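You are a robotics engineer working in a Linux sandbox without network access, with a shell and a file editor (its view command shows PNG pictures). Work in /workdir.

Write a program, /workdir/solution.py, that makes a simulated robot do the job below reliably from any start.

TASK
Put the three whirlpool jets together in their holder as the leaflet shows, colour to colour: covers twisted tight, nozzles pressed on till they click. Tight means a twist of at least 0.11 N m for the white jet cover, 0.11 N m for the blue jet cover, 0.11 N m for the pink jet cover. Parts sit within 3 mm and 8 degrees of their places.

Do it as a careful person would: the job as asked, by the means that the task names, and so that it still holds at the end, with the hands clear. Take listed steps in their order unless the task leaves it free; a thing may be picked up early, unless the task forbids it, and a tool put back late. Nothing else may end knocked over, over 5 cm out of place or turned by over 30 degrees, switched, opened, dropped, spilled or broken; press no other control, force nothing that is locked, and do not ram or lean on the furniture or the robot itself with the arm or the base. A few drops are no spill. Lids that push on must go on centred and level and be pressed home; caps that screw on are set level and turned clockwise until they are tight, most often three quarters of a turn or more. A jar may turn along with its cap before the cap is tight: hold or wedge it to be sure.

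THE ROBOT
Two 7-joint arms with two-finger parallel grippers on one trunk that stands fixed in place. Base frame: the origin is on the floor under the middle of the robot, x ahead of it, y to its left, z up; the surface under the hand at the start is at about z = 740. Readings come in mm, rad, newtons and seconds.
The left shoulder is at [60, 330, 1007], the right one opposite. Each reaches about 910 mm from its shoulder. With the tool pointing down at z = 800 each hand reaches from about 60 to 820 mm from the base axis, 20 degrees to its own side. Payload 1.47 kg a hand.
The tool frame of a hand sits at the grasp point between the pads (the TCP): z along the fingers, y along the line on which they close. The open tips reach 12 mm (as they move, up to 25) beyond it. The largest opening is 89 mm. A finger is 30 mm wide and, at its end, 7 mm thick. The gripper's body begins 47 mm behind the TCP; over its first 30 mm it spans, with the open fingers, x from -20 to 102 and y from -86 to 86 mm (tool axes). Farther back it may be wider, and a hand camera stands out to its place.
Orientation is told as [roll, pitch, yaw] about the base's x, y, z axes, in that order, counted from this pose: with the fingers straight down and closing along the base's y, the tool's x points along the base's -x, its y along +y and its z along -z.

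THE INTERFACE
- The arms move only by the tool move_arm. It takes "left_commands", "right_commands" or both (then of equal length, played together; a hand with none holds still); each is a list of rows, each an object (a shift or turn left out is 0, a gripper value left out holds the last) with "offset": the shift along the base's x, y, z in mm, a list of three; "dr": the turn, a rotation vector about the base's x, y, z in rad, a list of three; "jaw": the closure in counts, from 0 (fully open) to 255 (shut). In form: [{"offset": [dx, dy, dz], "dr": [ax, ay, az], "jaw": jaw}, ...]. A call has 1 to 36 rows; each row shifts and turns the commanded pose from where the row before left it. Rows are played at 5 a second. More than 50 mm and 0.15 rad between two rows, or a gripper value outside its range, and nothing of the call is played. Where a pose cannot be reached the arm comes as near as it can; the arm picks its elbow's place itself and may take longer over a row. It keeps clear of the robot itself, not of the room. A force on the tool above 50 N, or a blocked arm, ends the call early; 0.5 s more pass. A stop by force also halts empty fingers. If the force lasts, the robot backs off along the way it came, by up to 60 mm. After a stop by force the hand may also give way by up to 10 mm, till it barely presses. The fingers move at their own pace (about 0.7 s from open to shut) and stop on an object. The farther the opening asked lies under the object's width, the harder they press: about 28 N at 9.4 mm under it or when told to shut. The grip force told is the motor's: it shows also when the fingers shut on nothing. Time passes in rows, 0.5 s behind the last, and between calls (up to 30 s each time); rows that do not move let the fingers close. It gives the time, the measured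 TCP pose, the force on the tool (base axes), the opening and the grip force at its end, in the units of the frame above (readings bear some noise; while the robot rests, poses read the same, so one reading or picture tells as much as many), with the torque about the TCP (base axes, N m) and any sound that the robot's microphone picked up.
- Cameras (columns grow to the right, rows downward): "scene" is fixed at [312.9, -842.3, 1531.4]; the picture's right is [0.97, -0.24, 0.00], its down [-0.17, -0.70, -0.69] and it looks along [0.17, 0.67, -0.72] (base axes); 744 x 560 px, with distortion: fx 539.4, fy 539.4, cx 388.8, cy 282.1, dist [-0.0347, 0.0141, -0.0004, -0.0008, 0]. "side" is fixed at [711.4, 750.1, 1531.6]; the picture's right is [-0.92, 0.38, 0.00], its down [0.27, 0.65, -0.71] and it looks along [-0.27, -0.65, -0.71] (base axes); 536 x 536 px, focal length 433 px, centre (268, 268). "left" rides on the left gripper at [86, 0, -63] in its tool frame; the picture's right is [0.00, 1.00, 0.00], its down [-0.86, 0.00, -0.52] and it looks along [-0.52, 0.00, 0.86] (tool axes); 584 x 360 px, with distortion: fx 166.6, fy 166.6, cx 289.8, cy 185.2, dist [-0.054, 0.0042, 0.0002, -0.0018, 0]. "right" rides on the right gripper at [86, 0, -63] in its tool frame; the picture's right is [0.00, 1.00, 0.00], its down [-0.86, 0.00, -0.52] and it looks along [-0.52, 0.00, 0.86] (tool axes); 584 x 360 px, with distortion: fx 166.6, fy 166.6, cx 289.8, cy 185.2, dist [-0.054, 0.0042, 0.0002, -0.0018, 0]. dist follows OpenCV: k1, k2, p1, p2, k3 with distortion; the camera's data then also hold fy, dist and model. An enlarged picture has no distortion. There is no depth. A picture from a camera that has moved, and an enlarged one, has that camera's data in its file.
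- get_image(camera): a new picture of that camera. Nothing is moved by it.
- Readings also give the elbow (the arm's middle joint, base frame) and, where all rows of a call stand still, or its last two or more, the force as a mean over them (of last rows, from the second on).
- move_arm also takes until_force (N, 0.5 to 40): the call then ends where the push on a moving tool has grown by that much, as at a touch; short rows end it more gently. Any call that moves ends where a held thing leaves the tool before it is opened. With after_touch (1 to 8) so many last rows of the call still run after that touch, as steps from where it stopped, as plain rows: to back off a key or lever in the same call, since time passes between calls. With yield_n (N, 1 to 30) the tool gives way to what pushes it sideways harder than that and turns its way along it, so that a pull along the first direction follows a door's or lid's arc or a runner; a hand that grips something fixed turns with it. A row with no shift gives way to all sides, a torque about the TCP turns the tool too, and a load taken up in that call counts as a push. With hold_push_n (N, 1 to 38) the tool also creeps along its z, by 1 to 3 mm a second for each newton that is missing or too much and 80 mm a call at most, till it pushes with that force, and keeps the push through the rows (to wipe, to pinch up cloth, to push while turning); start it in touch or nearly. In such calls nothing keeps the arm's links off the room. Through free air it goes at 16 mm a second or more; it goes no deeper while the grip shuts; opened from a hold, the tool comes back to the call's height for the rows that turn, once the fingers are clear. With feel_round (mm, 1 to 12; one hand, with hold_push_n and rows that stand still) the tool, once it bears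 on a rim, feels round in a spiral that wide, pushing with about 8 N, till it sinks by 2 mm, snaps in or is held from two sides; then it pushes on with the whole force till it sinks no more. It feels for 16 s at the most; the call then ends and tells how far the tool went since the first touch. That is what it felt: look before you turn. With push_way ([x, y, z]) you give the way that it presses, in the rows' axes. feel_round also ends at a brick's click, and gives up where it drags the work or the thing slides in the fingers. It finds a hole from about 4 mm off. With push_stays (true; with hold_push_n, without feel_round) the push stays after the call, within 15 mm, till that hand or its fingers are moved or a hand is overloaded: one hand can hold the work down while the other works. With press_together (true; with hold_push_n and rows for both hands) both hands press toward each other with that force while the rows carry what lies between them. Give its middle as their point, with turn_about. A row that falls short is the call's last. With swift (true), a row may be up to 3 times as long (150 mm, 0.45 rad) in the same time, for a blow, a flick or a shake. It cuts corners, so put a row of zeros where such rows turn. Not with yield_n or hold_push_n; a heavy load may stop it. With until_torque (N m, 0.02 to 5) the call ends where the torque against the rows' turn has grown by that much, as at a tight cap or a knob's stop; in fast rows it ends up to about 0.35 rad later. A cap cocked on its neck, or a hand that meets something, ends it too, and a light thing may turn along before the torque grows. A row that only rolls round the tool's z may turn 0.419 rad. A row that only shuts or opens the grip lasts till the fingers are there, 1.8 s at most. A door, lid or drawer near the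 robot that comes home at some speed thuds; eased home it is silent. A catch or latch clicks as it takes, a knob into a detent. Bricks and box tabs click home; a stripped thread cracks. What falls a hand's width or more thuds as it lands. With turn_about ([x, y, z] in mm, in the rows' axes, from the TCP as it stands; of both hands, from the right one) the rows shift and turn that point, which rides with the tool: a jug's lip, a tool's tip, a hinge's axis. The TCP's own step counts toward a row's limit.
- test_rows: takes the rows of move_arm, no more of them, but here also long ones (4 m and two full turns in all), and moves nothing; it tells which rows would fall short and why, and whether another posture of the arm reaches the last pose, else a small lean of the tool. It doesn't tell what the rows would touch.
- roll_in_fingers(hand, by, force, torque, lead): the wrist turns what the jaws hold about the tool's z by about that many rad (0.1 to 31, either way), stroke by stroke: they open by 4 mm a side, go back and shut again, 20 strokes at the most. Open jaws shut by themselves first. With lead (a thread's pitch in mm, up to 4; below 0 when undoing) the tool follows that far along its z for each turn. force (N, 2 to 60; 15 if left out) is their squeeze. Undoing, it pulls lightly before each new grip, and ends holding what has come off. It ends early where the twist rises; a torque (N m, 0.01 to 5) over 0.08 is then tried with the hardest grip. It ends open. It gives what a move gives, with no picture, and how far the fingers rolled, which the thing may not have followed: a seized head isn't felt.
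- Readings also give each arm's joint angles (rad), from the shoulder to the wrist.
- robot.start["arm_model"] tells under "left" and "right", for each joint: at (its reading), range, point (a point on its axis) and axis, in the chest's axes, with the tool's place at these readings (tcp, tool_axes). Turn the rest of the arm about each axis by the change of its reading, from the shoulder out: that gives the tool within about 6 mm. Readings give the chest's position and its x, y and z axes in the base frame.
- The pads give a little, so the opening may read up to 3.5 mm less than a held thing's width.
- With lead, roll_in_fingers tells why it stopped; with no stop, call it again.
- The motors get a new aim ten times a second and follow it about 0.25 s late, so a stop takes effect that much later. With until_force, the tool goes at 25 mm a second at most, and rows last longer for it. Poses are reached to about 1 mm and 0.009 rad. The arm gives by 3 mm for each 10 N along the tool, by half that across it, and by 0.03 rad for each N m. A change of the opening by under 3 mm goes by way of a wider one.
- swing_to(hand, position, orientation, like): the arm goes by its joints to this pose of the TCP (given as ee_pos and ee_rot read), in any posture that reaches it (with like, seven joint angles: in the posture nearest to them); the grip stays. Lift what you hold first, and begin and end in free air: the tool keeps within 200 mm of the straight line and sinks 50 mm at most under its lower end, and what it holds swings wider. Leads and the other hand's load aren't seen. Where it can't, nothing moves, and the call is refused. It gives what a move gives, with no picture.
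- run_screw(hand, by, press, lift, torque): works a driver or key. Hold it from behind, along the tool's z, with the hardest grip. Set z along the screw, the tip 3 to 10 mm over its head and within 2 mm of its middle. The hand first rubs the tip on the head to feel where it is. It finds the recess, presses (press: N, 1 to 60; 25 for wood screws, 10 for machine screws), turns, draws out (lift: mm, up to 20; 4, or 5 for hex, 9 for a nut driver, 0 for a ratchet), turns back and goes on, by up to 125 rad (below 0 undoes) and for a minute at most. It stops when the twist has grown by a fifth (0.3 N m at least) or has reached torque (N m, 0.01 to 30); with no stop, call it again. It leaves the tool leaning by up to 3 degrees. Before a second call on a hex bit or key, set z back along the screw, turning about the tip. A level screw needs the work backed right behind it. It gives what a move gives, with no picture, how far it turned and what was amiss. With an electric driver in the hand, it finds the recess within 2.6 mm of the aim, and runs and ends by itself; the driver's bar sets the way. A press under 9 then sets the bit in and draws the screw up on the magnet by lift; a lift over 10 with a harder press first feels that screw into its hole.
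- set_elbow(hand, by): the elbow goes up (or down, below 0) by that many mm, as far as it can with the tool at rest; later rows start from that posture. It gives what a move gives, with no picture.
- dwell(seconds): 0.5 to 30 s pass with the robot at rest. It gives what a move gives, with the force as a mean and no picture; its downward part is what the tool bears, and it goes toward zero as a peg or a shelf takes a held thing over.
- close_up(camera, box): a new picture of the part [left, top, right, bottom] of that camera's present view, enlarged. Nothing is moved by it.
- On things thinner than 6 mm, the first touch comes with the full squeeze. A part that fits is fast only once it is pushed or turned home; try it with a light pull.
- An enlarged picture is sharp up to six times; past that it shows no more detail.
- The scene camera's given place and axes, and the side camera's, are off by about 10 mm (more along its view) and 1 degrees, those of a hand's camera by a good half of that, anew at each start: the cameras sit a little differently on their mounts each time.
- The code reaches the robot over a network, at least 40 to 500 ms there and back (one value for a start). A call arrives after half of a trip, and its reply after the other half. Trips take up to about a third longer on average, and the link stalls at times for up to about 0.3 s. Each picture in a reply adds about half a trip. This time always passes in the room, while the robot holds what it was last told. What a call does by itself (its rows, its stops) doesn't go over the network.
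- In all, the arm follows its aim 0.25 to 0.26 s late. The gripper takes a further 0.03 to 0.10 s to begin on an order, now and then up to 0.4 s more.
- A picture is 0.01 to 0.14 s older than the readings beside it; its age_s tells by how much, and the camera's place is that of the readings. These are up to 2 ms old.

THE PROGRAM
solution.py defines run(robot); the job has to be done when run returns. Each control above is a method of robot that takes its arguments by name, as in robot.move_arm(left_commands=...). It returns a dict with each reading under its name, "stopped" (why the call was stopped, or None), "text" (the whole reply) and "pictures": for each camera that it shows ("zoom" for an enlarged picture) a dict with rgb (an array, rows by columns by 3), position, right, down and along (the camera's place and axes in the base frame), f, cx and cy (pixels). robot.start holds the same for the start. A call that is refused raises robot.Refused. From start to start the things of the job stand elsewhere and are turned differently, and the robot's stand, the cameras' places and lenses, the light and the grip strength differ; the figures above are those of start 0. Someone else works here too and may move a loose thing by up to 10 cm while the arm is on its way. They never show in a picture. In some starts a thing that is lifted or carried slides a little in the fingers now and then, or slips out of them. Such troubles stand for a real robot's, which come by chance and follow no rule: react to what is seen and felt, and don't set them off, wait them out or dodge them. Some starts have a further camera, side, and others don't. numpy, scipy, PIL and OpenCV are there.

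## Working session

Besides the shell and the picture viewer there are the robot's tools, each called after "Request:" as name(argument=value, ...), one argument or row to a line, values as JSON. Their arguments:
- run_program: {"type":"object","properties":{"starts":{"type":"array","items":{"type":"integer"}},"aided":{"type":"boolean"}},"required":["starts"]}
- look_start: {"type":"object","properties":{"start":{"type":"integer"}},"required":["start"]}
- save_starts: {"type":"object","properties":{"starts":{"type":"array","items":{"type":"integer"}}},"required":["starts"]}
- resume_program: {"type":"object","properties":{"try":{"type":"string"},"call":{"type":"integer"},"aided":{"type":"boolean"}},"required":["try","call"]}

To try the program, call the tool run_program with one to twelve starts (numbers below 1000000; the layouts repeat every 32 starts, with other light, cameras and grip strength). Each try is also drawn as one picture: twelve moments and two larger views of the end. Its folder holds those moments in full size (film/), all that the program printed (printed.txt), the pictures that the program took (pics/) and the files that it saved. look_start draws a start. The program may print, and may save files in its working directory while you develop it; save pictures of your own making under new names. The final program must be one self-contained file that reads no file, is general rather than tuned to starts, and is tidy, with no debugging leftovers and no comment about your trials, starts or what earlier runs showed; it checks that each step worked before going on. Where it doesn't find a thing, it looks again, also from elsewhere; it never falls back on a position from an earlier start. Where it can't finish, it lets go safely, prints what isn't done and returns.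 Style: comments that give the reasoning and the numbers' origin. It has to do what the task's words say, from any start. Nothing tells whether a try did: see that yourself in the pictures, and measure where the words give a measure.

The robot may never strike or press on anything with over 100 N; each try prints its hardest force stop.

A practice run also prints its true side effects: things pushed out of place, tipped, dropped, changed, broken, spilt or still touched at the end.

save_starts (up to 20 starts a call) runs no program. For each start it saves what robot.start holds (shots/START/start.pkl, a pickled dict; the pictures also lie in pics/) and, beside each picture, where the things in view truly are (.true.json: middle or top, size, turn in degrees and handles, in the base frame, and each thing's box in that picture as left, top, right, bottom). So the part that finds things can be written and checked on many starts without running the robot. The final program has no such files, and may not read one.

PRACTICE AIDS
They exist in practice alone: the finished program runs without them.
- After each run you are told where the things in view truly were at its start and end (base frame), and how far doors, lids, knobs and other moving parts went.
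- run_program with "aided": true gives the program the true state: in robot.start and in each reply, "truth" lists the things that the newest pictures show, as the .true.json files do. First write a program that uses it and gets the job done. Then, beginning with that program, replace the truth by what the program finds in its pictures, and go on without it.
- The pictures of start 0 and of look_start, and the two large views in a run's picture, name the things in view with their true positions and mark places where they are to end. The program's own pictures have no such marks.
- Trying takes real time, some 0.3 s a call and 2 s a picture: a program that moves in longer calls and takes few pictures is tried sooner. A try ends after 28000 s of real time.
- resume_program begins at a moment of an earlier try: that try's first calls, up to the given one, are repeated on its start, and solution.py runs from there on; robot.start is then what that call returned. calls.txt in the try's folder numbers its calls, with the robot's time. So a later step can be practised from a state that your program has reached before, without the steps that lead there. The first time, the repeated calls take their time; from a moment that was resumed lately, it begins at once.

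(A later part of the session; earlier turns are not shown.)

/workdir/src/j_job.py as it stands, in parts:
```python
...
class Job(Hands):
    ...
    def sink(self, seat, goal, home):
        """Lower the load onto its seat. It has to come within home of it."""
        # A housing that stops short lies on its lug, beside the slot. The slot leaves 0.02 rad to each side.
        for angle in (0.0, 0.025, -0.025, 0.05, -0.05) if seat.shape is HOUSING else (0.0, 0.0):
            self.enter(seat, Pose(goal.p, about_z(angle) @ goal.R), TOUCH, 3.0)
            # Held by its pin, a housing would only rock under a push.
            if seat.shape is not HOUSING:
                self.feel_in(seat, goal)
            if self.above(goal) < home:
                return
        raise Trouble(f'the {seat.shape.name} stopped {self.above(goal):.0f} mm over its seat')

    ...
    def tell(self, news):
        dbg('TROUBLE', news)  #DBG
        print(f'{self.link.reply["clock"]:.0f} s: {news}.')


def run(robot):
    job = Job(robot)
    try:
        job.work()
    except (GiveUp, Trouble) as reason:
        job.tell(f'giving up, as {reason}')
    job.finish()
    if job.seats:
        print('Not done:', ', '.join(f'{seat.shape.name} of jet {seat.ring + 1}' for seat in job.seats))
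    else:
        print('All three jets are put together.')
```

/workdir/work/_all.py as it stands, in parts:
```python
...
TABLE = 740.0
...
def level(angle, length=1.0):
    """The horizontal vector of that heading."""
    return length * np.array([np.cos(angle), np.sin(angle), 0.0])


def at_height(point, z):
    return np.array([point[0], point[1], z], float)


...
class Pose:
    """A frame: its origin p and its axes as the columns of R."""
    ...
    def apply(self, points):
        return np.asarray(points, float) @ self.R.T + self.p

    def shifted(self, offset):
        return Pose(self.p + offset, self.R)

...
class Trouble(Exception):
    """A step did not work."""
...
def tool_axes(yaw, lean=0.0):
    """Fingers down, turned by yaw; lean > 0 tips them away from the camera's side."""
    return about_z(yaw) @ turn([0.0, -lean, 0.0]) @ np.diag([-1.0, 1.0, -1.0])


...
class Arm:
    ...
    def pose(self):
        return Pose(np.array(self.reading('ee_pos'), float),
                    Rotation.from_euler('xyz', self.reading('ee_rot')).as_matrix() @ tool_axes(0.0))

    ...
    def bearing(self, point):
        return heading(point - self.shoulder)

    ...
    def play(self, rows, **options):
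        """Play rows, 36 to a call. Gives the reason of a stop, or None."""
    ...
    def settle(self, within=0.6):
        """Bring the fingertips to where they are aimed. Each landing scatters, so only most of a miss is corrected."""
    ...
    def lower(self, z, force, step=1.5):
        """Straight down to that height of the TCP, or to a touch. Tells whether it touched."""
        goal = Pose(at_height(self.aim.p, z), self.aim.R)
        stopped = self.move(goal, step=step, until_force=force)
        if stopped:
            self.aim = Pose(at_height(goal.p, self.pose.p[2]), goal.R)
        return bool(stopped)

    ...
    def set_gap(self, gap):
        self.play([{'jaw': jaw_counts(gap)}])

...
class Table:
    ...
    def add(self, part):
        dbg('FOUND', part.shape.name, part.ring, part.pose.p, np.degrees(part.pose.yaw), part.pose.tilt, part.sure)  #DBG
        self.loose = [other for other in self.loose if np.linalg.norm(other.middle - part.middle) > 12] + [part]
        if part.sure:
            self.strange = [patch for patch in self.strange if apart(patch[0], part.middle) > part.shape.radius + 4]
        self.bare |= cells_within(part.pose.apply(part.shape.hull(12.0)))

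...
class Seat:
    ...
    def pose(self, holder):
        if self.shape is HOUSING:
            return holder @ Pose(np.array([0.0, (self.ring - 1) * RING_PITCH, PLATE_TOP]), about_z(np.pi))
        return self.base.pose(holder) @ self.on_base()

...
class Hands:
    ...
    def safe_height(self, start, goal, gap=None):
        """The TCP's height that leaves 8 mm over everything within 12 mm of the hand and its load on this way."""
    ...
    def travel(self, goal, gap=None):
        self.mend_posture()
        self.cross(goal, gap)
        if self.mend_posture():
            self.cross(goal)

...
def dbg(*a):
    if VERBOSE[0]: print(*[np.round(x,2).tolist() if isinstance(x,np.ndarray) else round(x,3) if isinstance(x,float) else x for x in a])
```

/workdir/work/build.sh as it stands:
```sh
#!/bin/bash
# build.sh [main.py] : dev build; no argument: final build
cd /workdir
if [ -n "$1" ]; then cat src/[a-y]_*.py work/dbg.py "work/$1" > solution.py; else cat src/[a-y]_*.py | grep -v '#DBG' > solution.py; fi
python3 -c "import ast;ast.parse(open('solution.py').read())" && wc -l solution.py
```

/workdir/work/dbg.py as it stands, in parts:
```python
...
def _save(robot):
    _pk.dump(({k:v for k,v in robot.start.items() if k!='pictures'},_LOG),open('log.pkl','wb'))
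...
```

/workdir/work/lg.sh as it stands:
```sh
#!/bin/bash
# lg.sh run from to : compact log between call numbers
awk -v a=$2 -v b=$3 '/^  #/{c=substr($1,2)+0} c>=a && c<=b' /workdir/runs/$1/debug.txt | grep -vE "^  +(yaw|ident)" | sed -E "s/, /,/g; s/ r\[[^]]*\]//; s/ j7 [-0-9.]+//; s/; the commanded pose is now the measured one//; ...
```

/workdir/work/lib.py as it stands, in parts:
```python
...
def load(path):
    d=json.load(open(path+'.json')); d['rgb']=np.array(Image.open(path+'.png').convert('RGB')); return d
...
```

View /workdir/work/a.png

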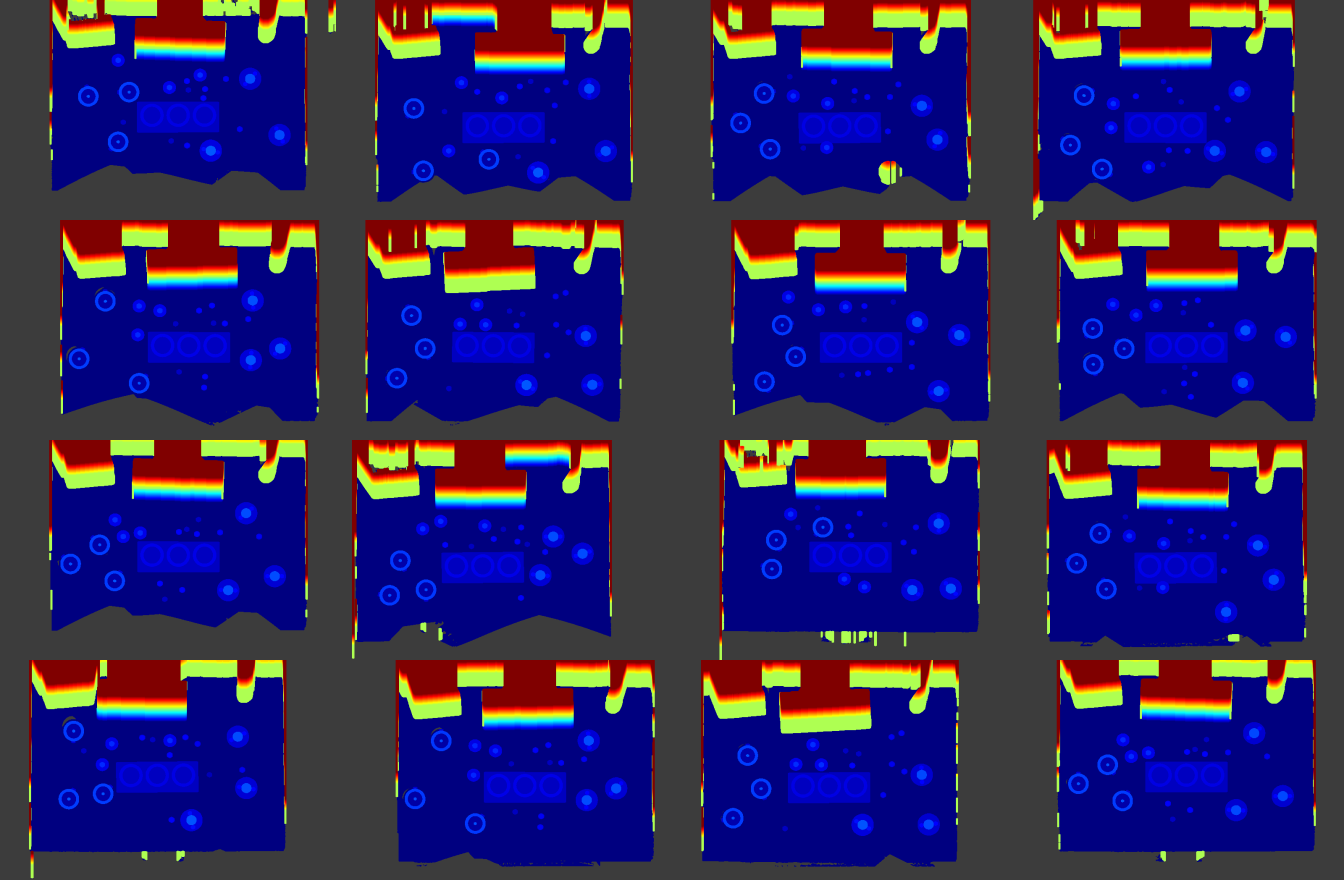

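```bash
cd /workdir; sed -i 's/things \& (behind < 16), np.ones((1, int(300 \/ CELL)))/things \& (behind < 32), np.ones((1, int(320 \/ CELL)))/' src/g_parts.py; grep -n "behind < " src/g_parts.py; cat runs/018_start*/debug.txt | grep "^SEE" | awk '{k=$2" "($(NF-1)==$NF?"same":"DIFF "$(NF-1)"->"$NF" share "$3); c[k]++} END{for(k in c) print k,c[k]}' | sort; cat runs/018_start*/printed.txt | grep -v "test drop" | sed -E 's/^[0-9]+ s: //; s/[0-9]+/N/g' | cut -c1-110 | sort | uniq -c | sort -rn
```

```text
166:        leaflet = ndimage.binary_opening(things & (behind < 32), np.ones((1, int(320 / CELL))))
bush DIFF 0->None share 0.824 1
bush DIFF 0->None share 0.862 2
bush DIFF 0->None share 0.867 3
bush DIFF 1->None share 0.857 1
bush DIFF 1->None share 0.886 1
bush DIFF 1->None share 0.9 1
bush DIFF 1->None share 0.905 1
bush DIFF 2->None share 0.767 1
bush DIFF 2->None share 0.776 1
bush DIFF 2->None share 0.786 1
bush DIFF 2->None share 0.795 2
bush DIFF 2->None share 0.829 1
bush same 31
cover DIFF 0->2 share 0.144 1
cover same 47
housing DIFF 1->2 share 0.173 1
housing same 99
impeller DIFF 0->None share 0.638 1
impeller DIFF 0->None share 0.857 1
impeller DIFF 0->None share 0.9 1
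impeller DIFF 0->None share 0.929 1
impeller DIFF 1->None share 0.771 1
impeller DIFF 1->None share 0.838 1
impeller DIFF 1->None share 0.867 1
impeller DIFF 1->None share 0.895 1
impeller DIFF 2->None share 0.829 1
impeller DIFF 2->None share 0.852 1
impeller DIFF 2->None share 0.881 1
impeller DIFF 2->None share 0.962 1
impeller same 24
nozzle same 36
      5 the left hand did not get through: stopped in row N (left hand): the held thing left the tool; the commanded p
      4 the right hand did not get through: stopped in row N (right hand): the held thing left the tool; the commanded
      2 giving up, as no nozzle was found that a hand can take.
      2 giving up, as no bush was found that a hand can take.
      2 Not done: bush of jet N, impeller of jet N, impeller of jet N, impeller of jet N, cover of jet N, cover of jet
      2 All three jets are put together.
      1 the housing stopped N mm over its seat.
      1 the housing is not seen where it was.
      1 the cover is not seen where it was.
      1 Not done: nozzle of jet N, nozzle of jet N, nozzle of jet N
      1 Not done: nozzle of jet N
```

```bash
cd /workdir; for r in 36 40 46; do echo "--- $r"; awk '/^===== bush/{exit} /^=====|^GRASP|^RING|^LOAD|^FREE|^SUNK|^HELD|^DROP|^TROUBLE|^SEE/{print}' runs/018_start$r/debug.txt | sed -E 's/, /,/g; s/ ring.*//; s/ yaw.tip/ yt/; s/ stretch.*//' | cut -c1-110; done
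```

```text
--- 36
===== housing 2 0 77
GRASP left housing [561.46,471.88,740.33] yt -2.661 [0.0,-0.0,0.0] wound 3.347
SEE housing 0.927 moved [1.83,0.17,0.0] yaw -55.514
HELD [0.07,0.58,38.07] gap 5.8
RING 0.964 [0.02,-0.35,0.0] 0.002
LOAD housing 0.946 [-0.66,-0.13,-0.0] [-0.0,-0.0,0.0]
SUNK [-0.0,-0.35,0.3] None
SEE housing 0.9 moved [0.48,-0.43,0.0] yaw 0.166
===== housing 0 0 99
GRASP left housing [703.74,361.54,740.33] yt -3.691 [0.0,-0.0,0.0] wound 2.544
SEE housing 0.94 moved [-0.47,-0.9,0.0] yaw 0.138
HELD [0.36,0.64,39.47] gap 5.7
RING 0.882 [-0.57,-0.48,0.0] 0.005
LOAD housing 0.934 [-0.99,-0.59,-0.01] [0.0,0.0,-0.0]
SUNK [0.09,-0.42,0.51] None
SEE housing 0.927 moved [-0.3,0.14,0.0] yaw -0.255
===== housing 1 0 122
GRASP left housing [438.87,330.86,740.33] yt -3.092 [0.0,-0.0,0.0] wound 3.189
SEE housing 0.92 moved [1.1,1.47,0.0] yaw -0.219
HELD [1.03,0.44,38.17] gap 5.6
RING 0.859 [-0.64,-0.6,0.0] 0.008
LOAD housing 0.886 [-1.34,0.16,-0.0] [-0.0,0.0,0.0]
SUNK [0.94,-0.81,3.8] None
LOAD housing 0.569 [0.33,0.4,-0.0] [0.0,-0.0,-0.01]
FREE housing 0.911 [1.84,0.41,0.13] [0.0,0.09,-0.0]
SUNK [1.4,-0.28,6.28] None
LOAD housing 0.734 [0.01,-0.18,0.08] [-0.0,-0.0,-0.0]
SUNK [0.89,0.34,2.99] None
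LOAD housing 0.659 [-0.1,-0.08,0.07] [-0.0,-0.0,-0.01]
FREE housing 0.919 [0.57,-0.1,-0.19] [-0.0,0.04,-0.0]
SUNK [0.62,-0.45,3.4] None
LOAD housing 0.484 [-0.86,0.37,0.21] [-0.0,-0.0,-0.02]
FREE housing 0.837 [1.04,0.2,-0.51] [0.0,0.08,-0.01]
SUNK [0.89,0.22,3.84] None
TROUBLE the housing stopped 4 mm over its seat
GRASP left housing [372.23,-31.06,740.33] yt 0.454 [0.0,-0.0,0.0] wound 1.312
SEE housing 0.893 moved [-0.17,-0.64,0.0] yaw 0.266
HELD [-0.43,0.56,39.87] gap 5.6
RING 0.843 [-0.41,-0.52,0.0] 0.004
LOAD housing 0.911 [0.38,0.1,-0.0] [0.0,-0.0,0.0]
SUNK [0.24,0.12,0.2] None
SEE housing 0.827 moved [0.71,0.48,0.0] yaw 0.034
--- 40
===== housing 2 0 86
GRASP left housing [395.58,507.96,740.69] yt -2.17 [0.0,-0.0,0.0] wound 3.626
SEE housing 0.94 moved [-0.1,0.24,0.0] yaw -49.295
HELD [0.92,0.48,38.91] gap 5.9
RING 0.908 [-0.22,0.17,0.0] -0.003
LOAD housing 0.925 [0.74,-0.77,0.0] [-0.0,0.0,-0.0]
SUNK [0.23,-0.98,3.79] None
LOAD housing 0.654 [-0.35,0.05,0.0] [0.0,0.0,-0.01]
FREE housing 0.939 [1.23,0.01,-0.1] [-0.0,0.09,-0.01]
SUNK [0.3,-0.04,0.4] None
SEE housing 0.88 moved [0.03,-0.14,0.0] yaw 0.881
===== housing 0 0 117
GRASP left housing [694.05,438.75,740.69] yt -2.356 [0.0,-0.0,0.0] wound 3.757
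SEE housing 0.887 moved [0.18,0.19,0.0] yaw 43.662
GRASP left housing [694.23,438.94,740.69] yt -1.594 [0.0,-0.0,0.0] wound 4.519
SEE housing 0.967 moved [-0.03,0.08,0.0] yaw 0.094
HELD [0.03,0.2,38.91] gap 5.9
RING 0.884 [-0.09,0.03,0.0] -0.001
LOAD housing 0.936 [1.28,-0.63,-0.0] [0.0,-0.0,-0.0]
SUNK [0.6,0.28,0.4] None
SEE housing 0.927 moved [0.22,0.69,0.0] yaw -0.2
===== housing 1 0 145
GRASP left housing [536.23,374.85,740.69] yt 1.125 [0.0,-0.0,0.0] wound 1.031
SEE housing 0.92 moved [-0.09,-0.25,0.0] yaw -0.015
HELD [0.72,0.87,38.71] gap 5.3
RING 0.863 [-0.09,0.12,0.0] -0.002
LOAD housing 0.896 [-0.34,-0.74,-0.0] [-0.0,-0.0,-0.0]
SUNK [-0.04,-0.85,0.3] None
SEE housing 0.82 moved [0.16,-0.72,0.0] yaw -0.567
--- 46
===== housing 2 0 78
GRASP left housing [559.67,463.46,740.35] yt -3.403 [0.0,-0.0,0.0] wound 2.619
SEE housing 0.9 moved [-0.78,-0.6,0.0] yaw -10.543
HELD [-0.08,0.08,39.35] gap 5.9
DROP housing [592.9,-85.24,740.35]
TROUBLE test drop
GRASP right housing [588.49,-106.94,754.75] yt -0.077 [0.0,0.0,-0.0] wound 0.476
HELD [-0.62,-0.18,39.55] gap 6.2
GRASP left housing [404.44,127.67,738.35] yt -3.404 [0.0,-0.0,0.0] wound 3.41
SEE housing 0.94 moved [-1.11,0.63,0.0] yaw -58.418
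HELD [0.35,-0.01,39.75] gap 6.1
RING 0.983 [0.03,-0.43,0.0] -0.002
LOAD housing 0.484 [2.03,0.65,0.02] [0.0,0.0,-0.03]
FREE housing 0.969 [1.34,0.63,1.72] [-0.0,-0.01,0.07]
SUNK [-0.13,0.74,4.1] None
LOAD housing 0.512 [0.11,0.39,0.0] [-0.0,-0.0,0.08]
FREE housing 0.969 [1.76,0.43,0.19] [-0.0,0.09,0.04]
SUNK [0.2,0.25,0.24] None
SEE housing 0.913 moved [0.31,0.53,0.0] yaw 0.483
===== housing 0 0 147
GRASP left housing [650.24,324.38,740.35] yt 1.408 [0.0,-0.0,0.0] wound 1.417
SEE housing 0.913 moved [-0.14,-0.36,0.0] yaw 0.13
HELD [0.08,-0.2,38.55] gap 5.4
GRASP right housing [404.73,127.94,740.35] yt 0.101 [0.0,-0.0,0.0] wound 0.825
SEE housing 0.947 moved [0.04,-0.72,0.0] yaw 0.022
HELD [0.1,0.41,38.95] gap 5.6
RING 0.886 [-0.47,-0.17,0.0] 0.003
LOAD housing 0.898 [-0.13,-0.25,-0.0] [0.0,-0.0,0.0]
SUNK [0.07,0.36,0.3] None
SEE housing 0.747 moved [0.35,0.54,0.0] yaw 0.121
===== housing 1 0 179
GRASP left housing [478.1,253.0,740.35] yt -2.9 [0.0,-0.0,0.0] wound 3.565
SEE housing 0.967 moved [0.29,-0.15,0.0] yaw 0.469
HELD [0.13,-0.24,39.15] gap 5.6
RING 0.945 [0.09,-0.23,0.0] -0.0
LOAD housing 0.888 [0.43,0.97,-0.0] [0.0,-0.0,0.01]
SUNK [0.56,0.09,0.4] None
SEE housing 0.873 moved [0.22,0.09,0.0] yaw 0.071
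```

```bash
cd /workdir; python3 - <<'E'
def sub(f,a,b,n=1):
    s=open(f).read(); assert s.count(a)==n,(f,a,s.count(a)); open(f,'w').write(s.replace(a,b))
f='src/j_job.py'
sub(f,"(0.0, 0.025, -0.025, 0.05, -0.05)","(0.0, 0.02, -0.02, 0.0, 0.04, -0.04)")
sub(f,'''    except (GiveUp, Trouble) as reason:
        job.tell(f'giving up, as {reason}')
''','''    except Exception as reason:
        dbg(_tb.format_exc())  #DBG
        # Whatever the cause, the hands still have to let go safely.
        job.tell(f'giving up: {reason}')
''')
E
cat > work/m10.py <<'E'
# drops small parts into the hard spots, and injects errors for the fallback paths
_approach=Job.approach; _DONE=set(); _RNG=[]
def _rng(self):
    if not _RNG:
        st=self.link.robot.start; _RNG.append(np.random.default_rng(int(abs(st['left_ee_pos'][0]*10)+abs(st['right_ee_pos'][1]*10))+_SEED))
    return _RNG[0]
def _dropping(self,seat):
    arm=self.arm; rng=_rng(self); n=seat.shape.name
    if seat not in _DONE:
        _DONE.add(seat)
        if rng.random()<_P[n]:
            for _ in range(200):
                if n=='bush' and rng.random()<.75: q=np.array([0,125.*rng.integers(-1,2),0])+level(rng.uniform(0,7),rng.uniform(24,33))
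                elif n in('bush','nozzle'): q=np.array([rng.uniform(-14,14),62.5*rng.choice([-1,1])+rng.uniform(-3,3),0])
                else: q=np.array([rng.uniform(-60,60),rng.uniform(-150,150),0])
                spot=arm.holder.apply(q)
                if arm.side*spot[1]>-120: break
            R=tool_axes(arm.bearing(spot)+arm.side*np.clip(arm.winding,.8,5.4))
            A=Pose(at_height(spot-R@arm.load.pose.p,TABLE),R); z=self.safe_height(A,A)
            self.travel(Pose(at_height(A.p,z),R)); arm.settle()
            if n in('bush','nozzle'): arm.lower(z-8,5.)
            arm.set_gap(arm.gap+6)
            dbg('DROP',n,q); print('test drop',n,q.round())
            raise Trouble('test drop')
    goal=_approach(self,seat)
    if ('off',seat) not in _DONE:
        _DONE.add(('off',seat))
        if rng.random()<_OFF:
            d=level(rng.uniform(0,7),rng.uniform(2,3)); dbg('OFFSET',n,d); print('test offset',n,d.round(1)); return goal.shifted(d)
    return goal
Job.approach=_dropping
_twist=Job.twist
def _short(self,goal):
    if 'twist' in _DONE or _rng(self).random()>.25: return _twist(self,goal)
    _DONE.add('twist'); play=self.arm.play; print('test short twist')
    self.arm.play=lambda rows,**o: None if len(rows)==34 else play(rows,**o)
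    try: return _twist(self,goal)
    finally: del self.arm.play
Job.twist=_short
_cal=calibrate
def calibrate(h,p):
    r=_cal(h,p)
    if 'cal' not in _DONE and int(r[1].p[0]*10)%2: _DONE.add('cal'); raise Trouble('test calibration failure')
    return r
_SEED=0; _OFF=.2; _P=dict(housing=0,bush=.9,impeller=.2,cover=.1,nozzle=.45)
_run=run
def run(robot):
    try: _run(robot)
    finally: _save(robot)
E
bash work/build.sh m10.py
```

```text
2134 solution.py
```

Request:
run_program(
  starts=[64,66,73,77],
)

```text
start 64: the program ran to its end; ended at 2495 s after 1216 calls; force stops 1, the hardest at 50 N; side effects: none; picture: runs/020_start64/film.png
truly, at the start (base frame, mm): white jet housing middle [458.0, 445.0, 756.0], turned 57.0 degrees; ceramic bush middle [563.0, 182.0, 744.0], turned -5.0 degrees; impeller middle [725.0, 183.0, 752.0], turned -102.0 degrees; blue jet housing middle [410.0, 284.0, 756.0], turned -88.0 degrees; ceramic bush middle [846.0, 159.0, 744.0], turned -105.0 degrees; impeller middle [663.0, 110.0, 752.0], turned 0.0 degrees; pink jet housing middle [654.0, 355.0, 756.0], turned -103.0 degrees; ceramic bush middle [403.0, -103.0, 744.0], turned 85.0 degrees; impeller middle [653.0, -34.0, 752.0], turned -134.0 degrees; white jet cover middle [647.0, -532.0, 756.0], turned -125.0 degrees; white nozzle middle [743.0, -265.0, 749.0], turned -133.0 degrees; white nozzle middle [434.0, 52.0, 749.0], turned 46.0 degrees; blue jet cover middle [420.0, -478.0, 756.0], turned 122.0 degrees; blue nozzle middle [418.0, -188.0, 749.0], turned 35.0 degrees; blue nozzle middle [739.0, 46.0, 749.0], turned -12.0 degrees; pink jet cover middle [578.0, -304.0, 756.0], turned 33.0 degrees
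truly, at the end (base frame, mm): white jet housing middle [372.0, 142.0, 756.0], turned -74.0 degrees; impeller middle [550.0, -51.0, 772.0], turned -102.0 degrees; blue jet housing middle [545.0, -51.0, 764.0], turned -91.0 degrees; impeller middle [377.0, 143.0, 764.0], turned 10.0 degrees; pink jet housing middle [545.0, -174.0, 764.0], turned -90.0 degrees; ceramic bush middle [376.0, 143.0, 748.0], turned 83.0 degrees; impeller middle [549.0, -174.0, 772.0], turned -154.0 degrees; white jet cover middle [377.0, 143.0, 778.0], turned -68.0 degrees; white nozzle middle [743.0, -265.0, 749.0], turned -133.0 degrees; white nozzle middle [434.0, 52.0, 749.0], turned 46.0 degrees; blue jet cover middle [420.0, -478.0, 756.0], turned 122.0 degrees; blue nozzle middle [418.0, -188.0, 749.0], turned 35.0 degrees; blue nozzle middle [739.0, 46.0, 749.0], turned -12.0 degrees; pink jet cover middle [578.0, -304.0, 756.0], turned 33.0 degrees; pink nozzle middle [654.0, -145.0, 749.0], turned 5.0 degrees; pink nozzle middle [701.0, -225.0, 749.0], turned 56.0 degrees
18 s: test calibration failure.
166 s: the left hand did not get through: stopped in row 2 (left hand): the held thing left the tool; the commanded pose is now the measured one.
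test offset housing [2.7 1.2 0. ]
274 s: the housing stopped 7 mm over its seat.
335 s: the housing is not seen where it was.
test offset housing [-2.1 -0.1  0. ]
test drop bush [ 25. 105.   0.]
404 s: test drop.
461 s: the fingers closed to 5 mm, which is not the bush.
test offset bush [2.8 0.8 0. ]
test drop bush [24.  5.  0.]
633 s: test drop.
test drop bush [10. 60.  0.]
1084 s: test drop.
test drop impeller [ 19. -29.   0.]
1263 s: test drop.
test offset impeller [-2.4  1.4  0. ]
1508 s: the cover stopped 7 mm over its seat.
1520 s: the cover is not seen where it was.
2491 s: giving up: no cover was found that a hand can take.
Not done: cover of jet 3, cover of jet 1, cover of jet 2, nozzle of jet 3, nozzle of jet 3, nozzle of jet 1, nozzle of jet 1, nozzle of jet 2, nozzle of jet 2

start 66: the program ran to its end; ended at 1719 s after 859 calls; force stops 0; side effects: none; picture: runs/020_start66/film.png
truly, at the start (base frame, mm): white jet housing middle [693.0, 377.0, 756.0], turned 51.0 degrees; ceramic bush middle [478.0, -15.0, 744.0], turned 96.0 degrees; impeller middle [862.0, 238.0, 752.0], turned -12.0 degrees; blue jet housing middle [470.0, 241.0, 756.0], turned -135.0 degrees; ceramic bush middle [567.0, 213.0, 744.0], turned -142.0 degrees; impeller middle [792.0, -152.0, 752.0], turned -14.0 degrees; pink jet housing middle [711.0, 190.0, 756.0], turned 179.0 degrees; ceramic bush middle [720.0, -97.0, 744.0], turned -78.0 degrees; impeller middle [732.0, -6.0, 752.0], turned 126.0 degrees; white jet cover middle [775.0, -394.0, 756.0], turned -44.0 degrees; white nozzle middle [763.0, -90.0, 749.0], turned 129.0 degrees; white nozzle middle [725.0, -176.0, 749.0], turned -24.0 degrees; blue jet cover middle [505.0, -533.0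, 756.0], turned 27.0 degrees; blue nozzle middle [682.0, -168.0, 749.0], turned 25.0 degrees; blue nozzle middle [772.0, -278.0, 749.0], turned 53.0 degrees; pink jet cover middle [432.0, -204.0, 756.0], turned -103.0 degrees
truly, at the end (base frame, mm): white jet housing middle [596.0, 75.0, 764.0], turned -90.0 degrees; ceramic bush middle [600.0, -175.0, 756.0], turned 106.0 degrees; impeller middle [600.0, -176.0, 772.0], turned -72.0 degrees; blue jet housing middle [596.0, -50.0, 764.0], turned -90.0 degrees; ceramic bush middle [601.0, 75.0, 756.0], turned -141.0 degrees; impeller middle [601.0, 74.0, 772.0], turned 4.0 degrees; pink jet housing middle [596.0, -176.0, 764.0], turned -90.0 degrees; ceramic bush middle [600.0, -49.0, 756.0], turned -43.0 degrees; impeller middle [506.0, -113.0, 758.0], turned 119.0 degrees; white jet cover middle [775.0, -394.0, 756.0], turned -44.0 degrees; white nozzle middle [763.0, -90.0, 749.0], turned 129.0 degrees; white nozzle middle [725.0, -176.0, 749.0], turned -24.0 degrees; blue jet cover middle [505.0, -533.0, 756.0], turned 27.0 degrees; blue nozzle middle [682.0, -168.0, 749.0], turned 25.0 degrees; blue nozzle middle [772.0, -278.0, 749.0], turned 53.0 degrees; pink jet cover middle [432.0, -204.0, 756.0], turned -103.0 degrees
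62 s: test calibration failure.
116 s: the housing is not seen where it was.
201 s: the right hand did not get through: stopped in row 1 (right hand): the held thing left the tool; the commanded pose is now the measured one.
test drop bush [  24. -111.    0.]
354 s: test drop.
test drop bush [-4. 60.  0.]
506 s: test drop.
test drop impeller [-21. -47.   0.]
720 s: test drop.
786 s: the right hand did not get through: stopped in row 9 (right hand): the held thing left the tool; the commanded pose is now the measured one.
801 s: the fingers closed to 0 mm, which is not the impeller.
1128 s: the fingers closed to 0 mm, which is not the impeller.
1712 s: giving up: no impeller was found that a hand can take.
Not done: impeller of jet 2, cover of jet 3, cover of jet 1, cover of jet 2, nozzle of jet 3, nozzle of jet 3, nozzle of jet 1, nozzle of jet 1, nozzle of jet 2, nozzle of jet 2

start 73: the program ran to its end; ended at 2205 s after 1052 calls; force stops 0; side effects: none; picture: runs/020_start73/film.png
truly, at the start (base frame, mm): white jet housing middle [547.0, 497.0, 756.0], turned 45.0 degrees; ceramic bush middle [648.0, -105.0, 744.0], turned 41.0 degrees; impeller middle [673.0, 274.0, 752.0], turned -177.0 degrees; blue jet housing middle [550.0, 302.0, 756.0], turned 173.0 degrees; ceramic bush middle [653.0, -197.0, 744.0], turned -148.0 degrees; impeller middle [374.0, -18.0, 752.0], turned -98.0 degrees; pink jet housing middle [682.0, 411.0, 756.0], turned 180.0 degrees; ceramic bush middle [789.0, 317.0, 744.0], turned -7.0 degrees; impeller middle [840.0, 255.0, 752.0], turned -34.0 degrees; white jet cover middle [654.0, -298.0, 756.0], turned -132.0 degrees; white nozzle middle [849.0, -334.0, 749.0], turned 50.0 degrees; white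 nozzle middle [740.0, -154.0, 749.0], turned -57.0 degrees; blue jet cover middle [588.0, -469.0, 756.0], turned 51.0 degrees; blue nozzle middle [716.0, 77.0, 749.0], turned 137.0 degrees; blue nozzle middle [645.0, 17.0, 749.0], turned 118.0 degrees; pink jet cover middle [462.0, -307.0, 756.0], turned 43.0 degrees
truly, at the end (base frame, mm): white jet housing middle [546.0, 125.0, 764.0], turned -91.0 degrees; ceramic bush middle [550.0, 125.0, 756.0], turned 60.0 degrees; impeller middle [550.0, 125.0, 772.0], turned 163.0 degrees; blue jet housing middle [545.0, 0.0, 764.0], turned -90.0 degrees; impeller middle [548.0, -288.0, 764.0], turned -135.0 degrees; pink jet housing middle [543.0, -287.0, 756.0], turned -106.0 degrees; ceramic bush middle [549.0, 0.0, 756.0], turned 22.0 degrees; impeller middle [550.0, 0.0, 772.0], turned -98.0 degrees; white jet cover middle [551.0, 125.0, 784.0], turned 90.0 degrees; white nozzle middle [849.0, -334.0, 749.0], turned 50.0 degrees; white nozzle middle [740.0, -154.0, 749.0], turned -57.0 degrees; blue jet cover middle [588.0, -469.0, 756.0], turned 51.0 degrees; blue nozzle middle [716.0, 77.0, 749.0], turned 137.0 degrees; blue nozzle middle [645.0, 17.0, 749.0], turned 118.0 degrees; pink jet cover middle [547.0, -288.0, 778.0], turned 72.0 degrees; pink nozzle middle [690.0, -7.0, 749.0], turned 81.0 degrees
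20 s: test calibration failure.
test drop bush [30.  0.  0.]
315 s: test drop.
test drop bush [-11.  60.   0.]
454 s: test drop.
test drop bush [-12.  65.   0.]
666 s: test drop.
test drop impeller [ 46. -68.   0.]
953 s: test drop.
test short twist
1134 s: the cover did not come tight; it turned by 134 degrees.
1147 s: the cover is not seen where it was.
2200 s: giving up: no cover was found that a hand can take.
Not done: cover of jet 1, cover of jet 2, nozzle of jet 3, nozzle of jet 3, nozzle of jet 1, nozzle of jet 1, nozzle of jet 2, nozzle of jet 2

start 77: the program ran to its end; ended at 2631 s after 1092 calls; force stops 0; side effects: none; picture: runs/020_start77/film.png
truly, at the start (base frame, mm): white jet housing middle [707.0, 451.0, 756.0], turned 9.0 degrees; ceramic bush middle [692.0, -24.0, 744.0], turned -34.0 degrees; impeller middle [572.0, 296.0, 752.0], turned 86.0 degrees; blue jet housing middle [403.0, 327.0, 756.0], turned 137.0 degrees; ceramic bush middle [744.0, -21.0, 744.0], turned -34.0 degrees; impeller middle [639.0, 214.0, 752.0], turned 22.0 degrees; pink jet housing middle [842.0, 296.0, 756.0], turned 39.0 degrees; ceramic bush middle [774.0, -125.0, 744.0], turned 76.0 degrees; impeller middle [457.0, 120.0, 752.0], turned -44.0 degrees; white jet cover middle [722.0, -425.0, 756.0], turned -30.0 degrees; white nozzle middle [722.0, -253.0, 749.0], turned -155.0 degrees; white nozzle middle [718.0, 121.0, 749.0], turned -80.0 degrees; blue jet cover middle [530.0, -559.0, 756.0], turned -69.0 degrees; blue nozzle middle [431.0, -80.0, 749.0], turned -18.0 degrees; blue nozzle middle [829.0, -101.0, 749.0], turned 28.0 degrees; pink jet cover middle [430.0, -359.0, 756.0], turned 121.0 degrees
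truly, at the end (base frame, mm): white jet housing middle [596.0, 74.0, 764.0], turned -90.0 degrees; ceramic bush middle [600.0, 75.0, 756.0], turned 16.0 degrees; impeller middle [601.0, -50.0, 772.0], turned 127.0 degrees; blue jet housing middle [596.0, -50.0, 764.0], turned -89.0 degrees; ceramic bush middle [601.0, -50.0, 756.0], turned -24.0 degrees; impeller middle [601.0, 75.0, 772.0], turned -170.0 degrees; pink jet housing middle [596.0, -176.0, 764.0], turned -90.0 degrees; ceramic bush middle [600.0, -175.0, 756.0], turned 4.0 degrees; impeller middle [600.0, -176.0, 772.0], turned -83.0 degrees; white jet cover middle [600.0, 74.0, 784.0], turned -90.0 degrees; white nozzle middle [601.0, 40.0, 789.0], turned 56.0 degrees; white nozzle middle [600.0, 108.0, 789.0], turned 162.0 degrees; blue jet cover middle [601.0, -50.0, 784.0], turned -87.0 degrees; blue nozzle middle [599.0, -16.0, 789.0], turned 127.0 degrees; blue nozzle middle [603.0, -84.0, 789.0], turned -106.0 degrees; pink jet cover middle [600.0, -176.0, 784.0], turned 91.0 degrees
83 s: test calibration failure.
test drop bush [ 13. -62.   0.]
407 s: test drop.
test offset bush [-2.7 -0.7  0. ]
test drop bush [ -2. 149.   0.]
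637 s: test drop.
test offset bush [-0.1  2.3  0. ]
test drop bush [-27. 115.   0.]
834 s: test drop.
test offset bush [-0.9  1.9  0. ]
test drop impeller [-58. 121.   0.]
971 s: test drop.
test offset impeller [-2.4  0.5  0. ]
test short twist
1212 s: the cover did not come tight; it turned by 134 degrees.
1285 s: the cover did not come tight; it turned by 203 degrees.
test drop cover [  15. -100.    0.]
1425 s: test drop.
test offset cover [1.8 1.  0. ]
test drop nozzle [-9. 60.  0.]
1636 s: test drop.
1766 s: the nozzle is not seen where it was.
test drop nozzle [-1. 65.  0.]
1931 s: test drop.
test offset nozzle [-2.1  0.1  0. ]
test drop nozzle [ -2. -64.   0.]
2142 s: test drop.
test offset nozzle [ 1.1 -2.   0. ]
test drop nozzle [-6. 60.  0.]
2340 s: test drop.
test offset nozzle [2.6 0.9 0. ]
All three jets are put together.
```

```bash
cd /workdir; grep -n "=====" runs/020_start64/debug.txt | cut -d' ' -f2- | tr '\n' ';'; echo; grep -E "above 50|force on|overload" runs/020_start64/debug.txt | grep -v until_force | cut -c1-420 | head -5; c=$(grep "===== cover" runs/020_start64/debug.txt | head -1 | awk '{print $NF}'); bash work/lg.sh 020_start64 $((c+8)) $((c+42)) 230
```

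```text
housing 2 0 89;housing 0 0 110;housing 1 0 211;bush 2 0 245;bush 0 0 328;bush 1 0 418;impeller 2 0 637;impeller 0 0 690;impeller 1 0 712;cover 2 0 735;
  #757 t1482 r n3 {'hold_push_n': 8.0, 'feel_round': 4.0} p[554.4, 79.0, 823.4] r[-0.014, -0.031, -0.749] F[-3.83, -1.26, 7.21] M-0.04 gap 36.1/28 j7 -1.65 the right tool went since the first touch: [-0.8, 0.9, 1.0] | stops so far: 1, the hardest at 50 N | stopped in row 3 (right hand): the force on the tool passed its limit at 50 N (the readings are from after the stop); the commanded pose is now the measured one
  #743 t1452 r n3  p[647.9,-530.3,788.6] F[0.1,-0.3,0.4] M0.0 gap 50.9/0 
  #744 t1454 r n7 {'until_force': 8.0} p[647.1,-530.8,779.3] F[0.7,-0.2,0.8] M0.04 gap 50.9/0 
  #745 t1456 r n1  p[647.1,-530.7,779.5] F[-0.03,0.12,0.31] M0.02 gap 36.6/28 
HELD [-0.3,-0.1,40.48] gap 36.6
  #746 t1457 r n4  p[646.9,-530.6,787.4] F[-0.4,0.5,-0.1] M0.01 gap 36.6/28 
  #747 t1459 r n5  p[647.0,-531.3,836.4] F[0.5,0.4,-0.1] M-0.02 gap 36.6/27 
  #748 t1464 r n25  p[604.0,24.2,839.6] F[-0.12,0.34,-0.25] M-0.01 gap 35.4/28 
  #749 pic close_up
SEE housing 1.0 moved [0.6,0.09,0.0] yaw -0.06 ring 2 2
  #750 t1468 r n11  p[551.1,77.1,824.9] F[0.1,0.6,1.3] M-0.01 gap 35.4/28 
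  #751 pic close_up
LOAD cover 0.438 [0.53,0.83,-0.0] [-0.0,-0.0,-0.01]
FREE cover 0.506 [5.34,-5.63,6.63] [0.0,0.03,0.03]
  #752 t1470 r n6  p[554.6,78.5,823.7] F[-3.6,-0.2,0.4] M0.02 gap 35.9/28 
  #753 t1472 r n3  p[555.2,77.8,823.7] F[-5.1,0.1,1.0] M-0.03 gap 35.9/28 
  #754 t1473 r n3  p[556.1,78.1,824.9] F[-5.4,-0.6,1.7] M-0.02 gap 35.9/28 
  #755 t1474 r n3  p[556.3,78.1,825.0] F[-5.2,-1.1,1.9] M-0.01 gap 35.9/28 
LINED [-0.67,0.2,10.86]
  #756 t1476 r n11 {'until_force': 8.0} p[554.9,78.4,823.3] F[-1.9,-1.1,1.5] M0.0 gap 35.9/27 stopped in row 5 (right hand): the force on the tool changed by as much as was asked; the commanded pose now lies on the row's line,as f
SUNK [-2.5,0.32,9.22] None
  #757 t1482 r n3 {'hold_push_n': 8.0,'feel_round': 4.0} p[554.4,79.0,823.4] F[-3.83,-1.26,7.21] M-0.04 gap 36.1/28 the right tool went since the first touch: [-0.8,0.9,1.0] | stops so far: 1,the hardest at 50 N | stopped in row 3
FELT [-2.93,0.86,9.32]
  #758 t1483 r n4  p[554.6,78.5,831.2] F[0.4,-0.4,0.2] M-0.02 gap 36.1/28 stops so far: 1,the hardest at 50 N
  #759 pic close_up
LOAD cover 0.44 [2.86,1.57,-0.07] [0.0,0.0,0.06]
FREE cover 0.611 [1.44,2.1,1.56] [0.0,-0.03,0.09]
  #760 t1486 r n7  p[558.1,74.8,827.0] F[0.5,0.6,2.2] M-0.04 gap 36.1/27 stops so far: 1,the hardest at 50 N
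  #761 t1487 r n3  p[558.1,75.0,826.8] F[-1.5,-1.0,4.8] M0.03 gap 36.1/28 stops so far: 1,the hardest at 50 N
  #762 t1488 r n3  p[557.7,74.5,826.9] F[1.1,0.0,3.3] M-0.04 gap 36.1/28 stops so far: 1,the hardest at 50 N
LINED [0.23,-0.11,11.28]
  #763 t1490 r n11 {'until_force': 8.0} p[557.9,74.7,826.3] F[0.3,-0.1,1.3] M-0.01 gap 36.1/28 stops so far: 1,the hardest at 50 N | stopped in row 6 (right hand): the force on the tool changed by as much as was asked; the command
SUNK [0.4,0.05,10.68] None
  #764 t1508 r n3 {'hold_push_n': 8.0,'feel_round': 4.0} p[550.3,76.6,822.8] F[-0.93,-0.21,7.26] M-0.05 gap 36.1/28 the right tool went since the first touch: [-7.3,1.3,-3.3] | stops so far: 1,the hardest at 50 N
FELT [-6.3,2.87,7.09]
TROUBLE the cover stopped 7 mm over its seat
  #765 t1508 r n1  p[550.1,76.6,822.8] F[1.58,0.33,2.36] M-0.01 gap 36.1/28 stops so far: 1,the hardest at 50 N
  #766 t1511 r n9  p[549.8,75.4,866.5] F[0.5,-0.2,-2.1] M0.01 gap 36.1/28 stops so far: 1,the hardest at 50 N
REST [371.94,144.01,739.01] lean/tilt/fall 0.0 0.004 0.0
  #767 t1514 r n12  p[378.8,145.5,816.1] F[-0.5,-1.6,5.6] M0.01 gap 36.1/28 stops so far: 1,the hardest at 50 N
  #768 t1516 r n21 {'until_force': 4.0} p[378.6,145.0,816.0] F[0.6,-0.9,-0.6] M0.0 gap 36.1/28 stops so far: 1,the hardest at 50 N | stopped in row 3 (right hand): the force on the tool changed by as much as was asked; the command
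SET [371.25,143.98,767.34] 28.322
  #769 t1516 r n1  p[377.4,143.5,815.8] F[0.14,0.24,-0.06] M-0.01 gap 46.4/0 stops so far: 1,the hardest at 50 N
  #770 t1518 r n6  p[378.0,143.5,840.5] F[0.0,0.6,-0.5] M0.02 gap 46.4/0 stops so far: 1,the hardest at 50 N
FOUND cover 2 [371.25,143.98,738.82] 106.931 0.0 True
GRASP right cover [371.25,143.98,738.82] yaw/tip -0.49 [0.0,-0.0,0.0] wound 1.48 stretch 491.254 cost 0.604 gap 51.0 False
  #771 t1520 r n3  p[369.6,142.9,804.7] F[0.0,0.05,-0.29] M0.01 gap 88.3/0 stops so far: 1,the hardest at 50 N
  #772 pic close_up
SEE cover 0.367 moved [8.9,-14.76,0.0] yaw 0.0 ring 2 2
TROUBLE the cover is not seen where it was
  #773 t1523 r n11  p[369.3,141.7,928.5] F[-0.06,0.03,0.25] M0.01 gap 88.3/0 stops so far: 1,the hardest at 50 N
  #774 pic get_image
  #775 pic close_up
  #776 pic close_up
  #777 t1528 r n17  p[337.0,-432.1,960.2] F[0.14,-0.34,-0.05] M-0.03 gap 88.3/0 stops so far: 1,the hardest at 50 N
```

```bash
cd /workdir; cat work/t23.py; python3 work/t23.py 020_start64 740 749 751 759
```

```text
import sys; sys.path.insert(0,'/workdir/work')
from lib import *
R=JRun(sys.argv[1]); ims=[]
for c in sys.argv[2:]:
    c=min(k for k in R.m if k>=int(c)); im=load(R.m[c])['rgb']; im=np.ascontiguousarray((255*(im/255.)**.75).astype(np.uint8)[::-1,::-1]) if R.hand(c) in('left','right') else im.copy()
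    cv2.putText(im,str(c),(3,14),0,.5,(255,255,0),1); ims.append(im)
tile(ims,3)
```

View /workdir/work/a.png

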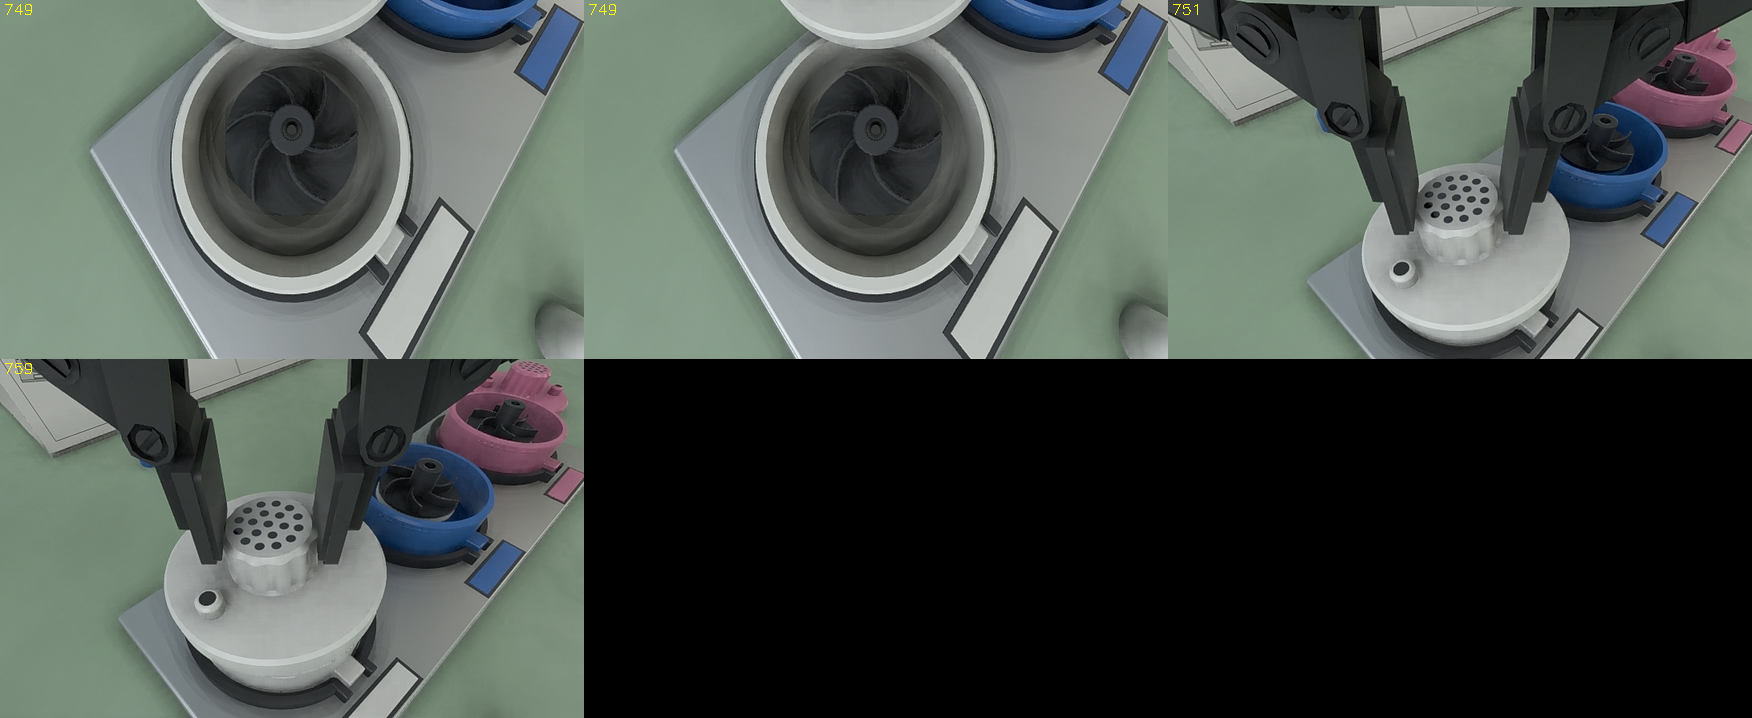

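```bash
cd /workdir; for d in runs/01[4-8]_start* runs/020*; do [ -f $d/debug.txt ] && awk -v r=$(basename $d) '/ pic /{c=$1} /^HELD/{f=1; g=$NF} /^  #.* gap /{match($0,/gap [0-9.]+/); gg=substr($0,RSTART+4,RLENGTH-4)} /^LOAD/{l=$0; first=f; f=0; n++} /^FREE/{if(first) print r,c,"gap",g,gg,l,$0}' $d/debug.txt; done | sed -E 's/, /,/g; s/LOAD ([a-z]+) ([0-9.]+) \S+ \S+ FREE [a-z]+/\1 \2 FREE/' | cut -c1-140; cat runs/01[4-8]_start*/debug.txt runs/020*/debug.txt | grep -c "^HELD"
```

```text
014_start1 #296 gap 15.7 15.7 impeller 0.641 FREE 0.699 [-0.06,0.72,-1.16] [-0.0,-0.07,-0.0]
014_start1 #359 gap 15.4 15.4 impeller 0.542 FREE 0.702 [-0.63,0.9,-1.97] [0.0,-0.07,-0.0]
014_start12 #247 gap 16.1 16.1 impeller 0.654 FREE 0.78 [0.35,-0.59,-0.39] [0.0,0.0,0.0]
014_start12 #282 gap 16.1 16.1 impeller 0.673 FREE 0.732 [0.03,0.81,-0.49] [0.0,-0.02,0.0]
014_start13 #303 gap 16.3 16.3 impeller 0.686 FREE 0.83 [-0.08,-0.84,0.62] [-0.0,0.0,0.0]
014_start13 #317 gap 15.0 15.0 impeller 0.695 FREE 0.748 [-0.23,0.17,-0.72] [-0.0,-0.04,-0.0]
014_start2 #232 gap 16.2 16.2 impeller 0.588 FREE 0.694 [-0.09,0.36,-1.78] [-0.0,-0.07,-0.0]
014_start2 #247 gap 15.8 15.8 impeller 0.688 FREE 0.774 [0.9,-0.31,0.54] [-0.0,0.05,0.0]
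014_start2 #282 gap 15.7 15.7 impeller 0.649 FREE 0.747 [0.14,-0.02,0.48] [-0.0,0.01,0.0]
014_start2 #304 gap 16.0 16.0 impeller 0.631 FREE 0.75 [-1.75,-0.31,0.39] [-0.0,-0.02,-0.0]
014_start2 #316 gap 15.1 15.1 impeller 0.667 FREE 0.768 [0.74,0.24,-0.41] [0.0,0.02,0.0]
014_start5 #292 gap 14.6 14.6 impeller 0.608 FREE 0.762 [-0.39,0.86,-0.28] [0.0,-0.03,-0.0]
014_start5 #350 gap 36.8 36.8 cover 0.69 FREE 0.722 [-2.6,0.58,0.12] [-0.0,0.11,0.05]
014_start9 #246 gap 15.8 15.8 impeller 0.643 FREE 0.843 [-0.22,0.08,1.3] [0.0,0.03,0.0]
014_start9 #268 gap 15.6 15.6 impeller 0.685 FREE 0.794 [0.67,0.06,-1.63] [-0.0,-0.06,-0.0]
014_start9 #282 gap 16.1 16.1 impeller 0.688 FREE 0.734 [0.12,0.64,-0.26] [-0.0,0.01,0.0]
016_start34 #337 gap 15.2 15.2 impeller 0.693 FREE 0.783 [0.2,0.19,-1.52] [-0.0,-0.06,-0.0]
016_start35 #122 gap 5.7 5.7 housing 0.512 FREE 0.908 [0.37,-0.42,2.82] [-0.0,-0.0,0.01]
016_start35 #283 gap 14.8 14.8 impeller 0.669 FREE 0.669 [0.57,-0.68,-0.52] [0.0,0.03,-0.0]
016_start35 #315 gap 15.0 15.0 impeller 0.611 FREE 0.776 [-0.13,-0.12,-1.08] [0.0,-0.05,0.0]
016_start35 #362 gap 36.8 36.8 cover 0.551 FREE 0.923 [0.24,0.33,5.47] [-0.0,0.0,-0.0]
016_start42 #267 gap 16.1 16.1 impeller 0.699 FREE 0.791 [1.01,0.44,0.56] [-0.0,0.05,0.0]
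016_start42 #398 gap 36.6 36.6 cover 0.667 FREE 0.924 [-0.14,0.9,0.88] [-0.0,0.0,0.0]
016_start42 #420 gap 18.5 18.5 nozzle 0.937 FREE 0.927 [-0.85,0.25,-1.05] [0.0,-0.0,0.0]
018_start33 #512 gap 16.1 16.1 impeller 0.665 FREE 0.709 [-0.47,-0.35,-1.47] [-0.0,-0.05,-0.0]
018_start46 #134 gap 6.1 6.1 housing 0.484 FREE 0.969 [1.34,0.63,1.72] [-0.0,-0.01,0.07]
020_start64 #751 gap 36.6 35.4 cover 0.438 FREE 0.506 [5.34,-5.63,6.63] [0.0,0.03,0.03]
020_start77 #510 gap 16.0 16.0 impeller 0.605 FREE 0.737 [-0.11,-0.45,-1.18] [-0.0,-0.04,-0.0]
020_start77 #556 gap 36.8 36.8 cover 0.416 FREE 0.582 [5.42,-3.6,3.1] [0.0,0.04,0.06]
020_start77 #602 gap 37.2 37.2 cover 0.685 FREE 0.854 [-0.12,-0.62,-1.04] [0.0,0.0,-0.0]
020_start77 #664 gap 36.7 36.7 cover 0.67 FREE 0.889 [0.87,-0.74,-0.99] [0.0,0.0,-0.0]
722
```

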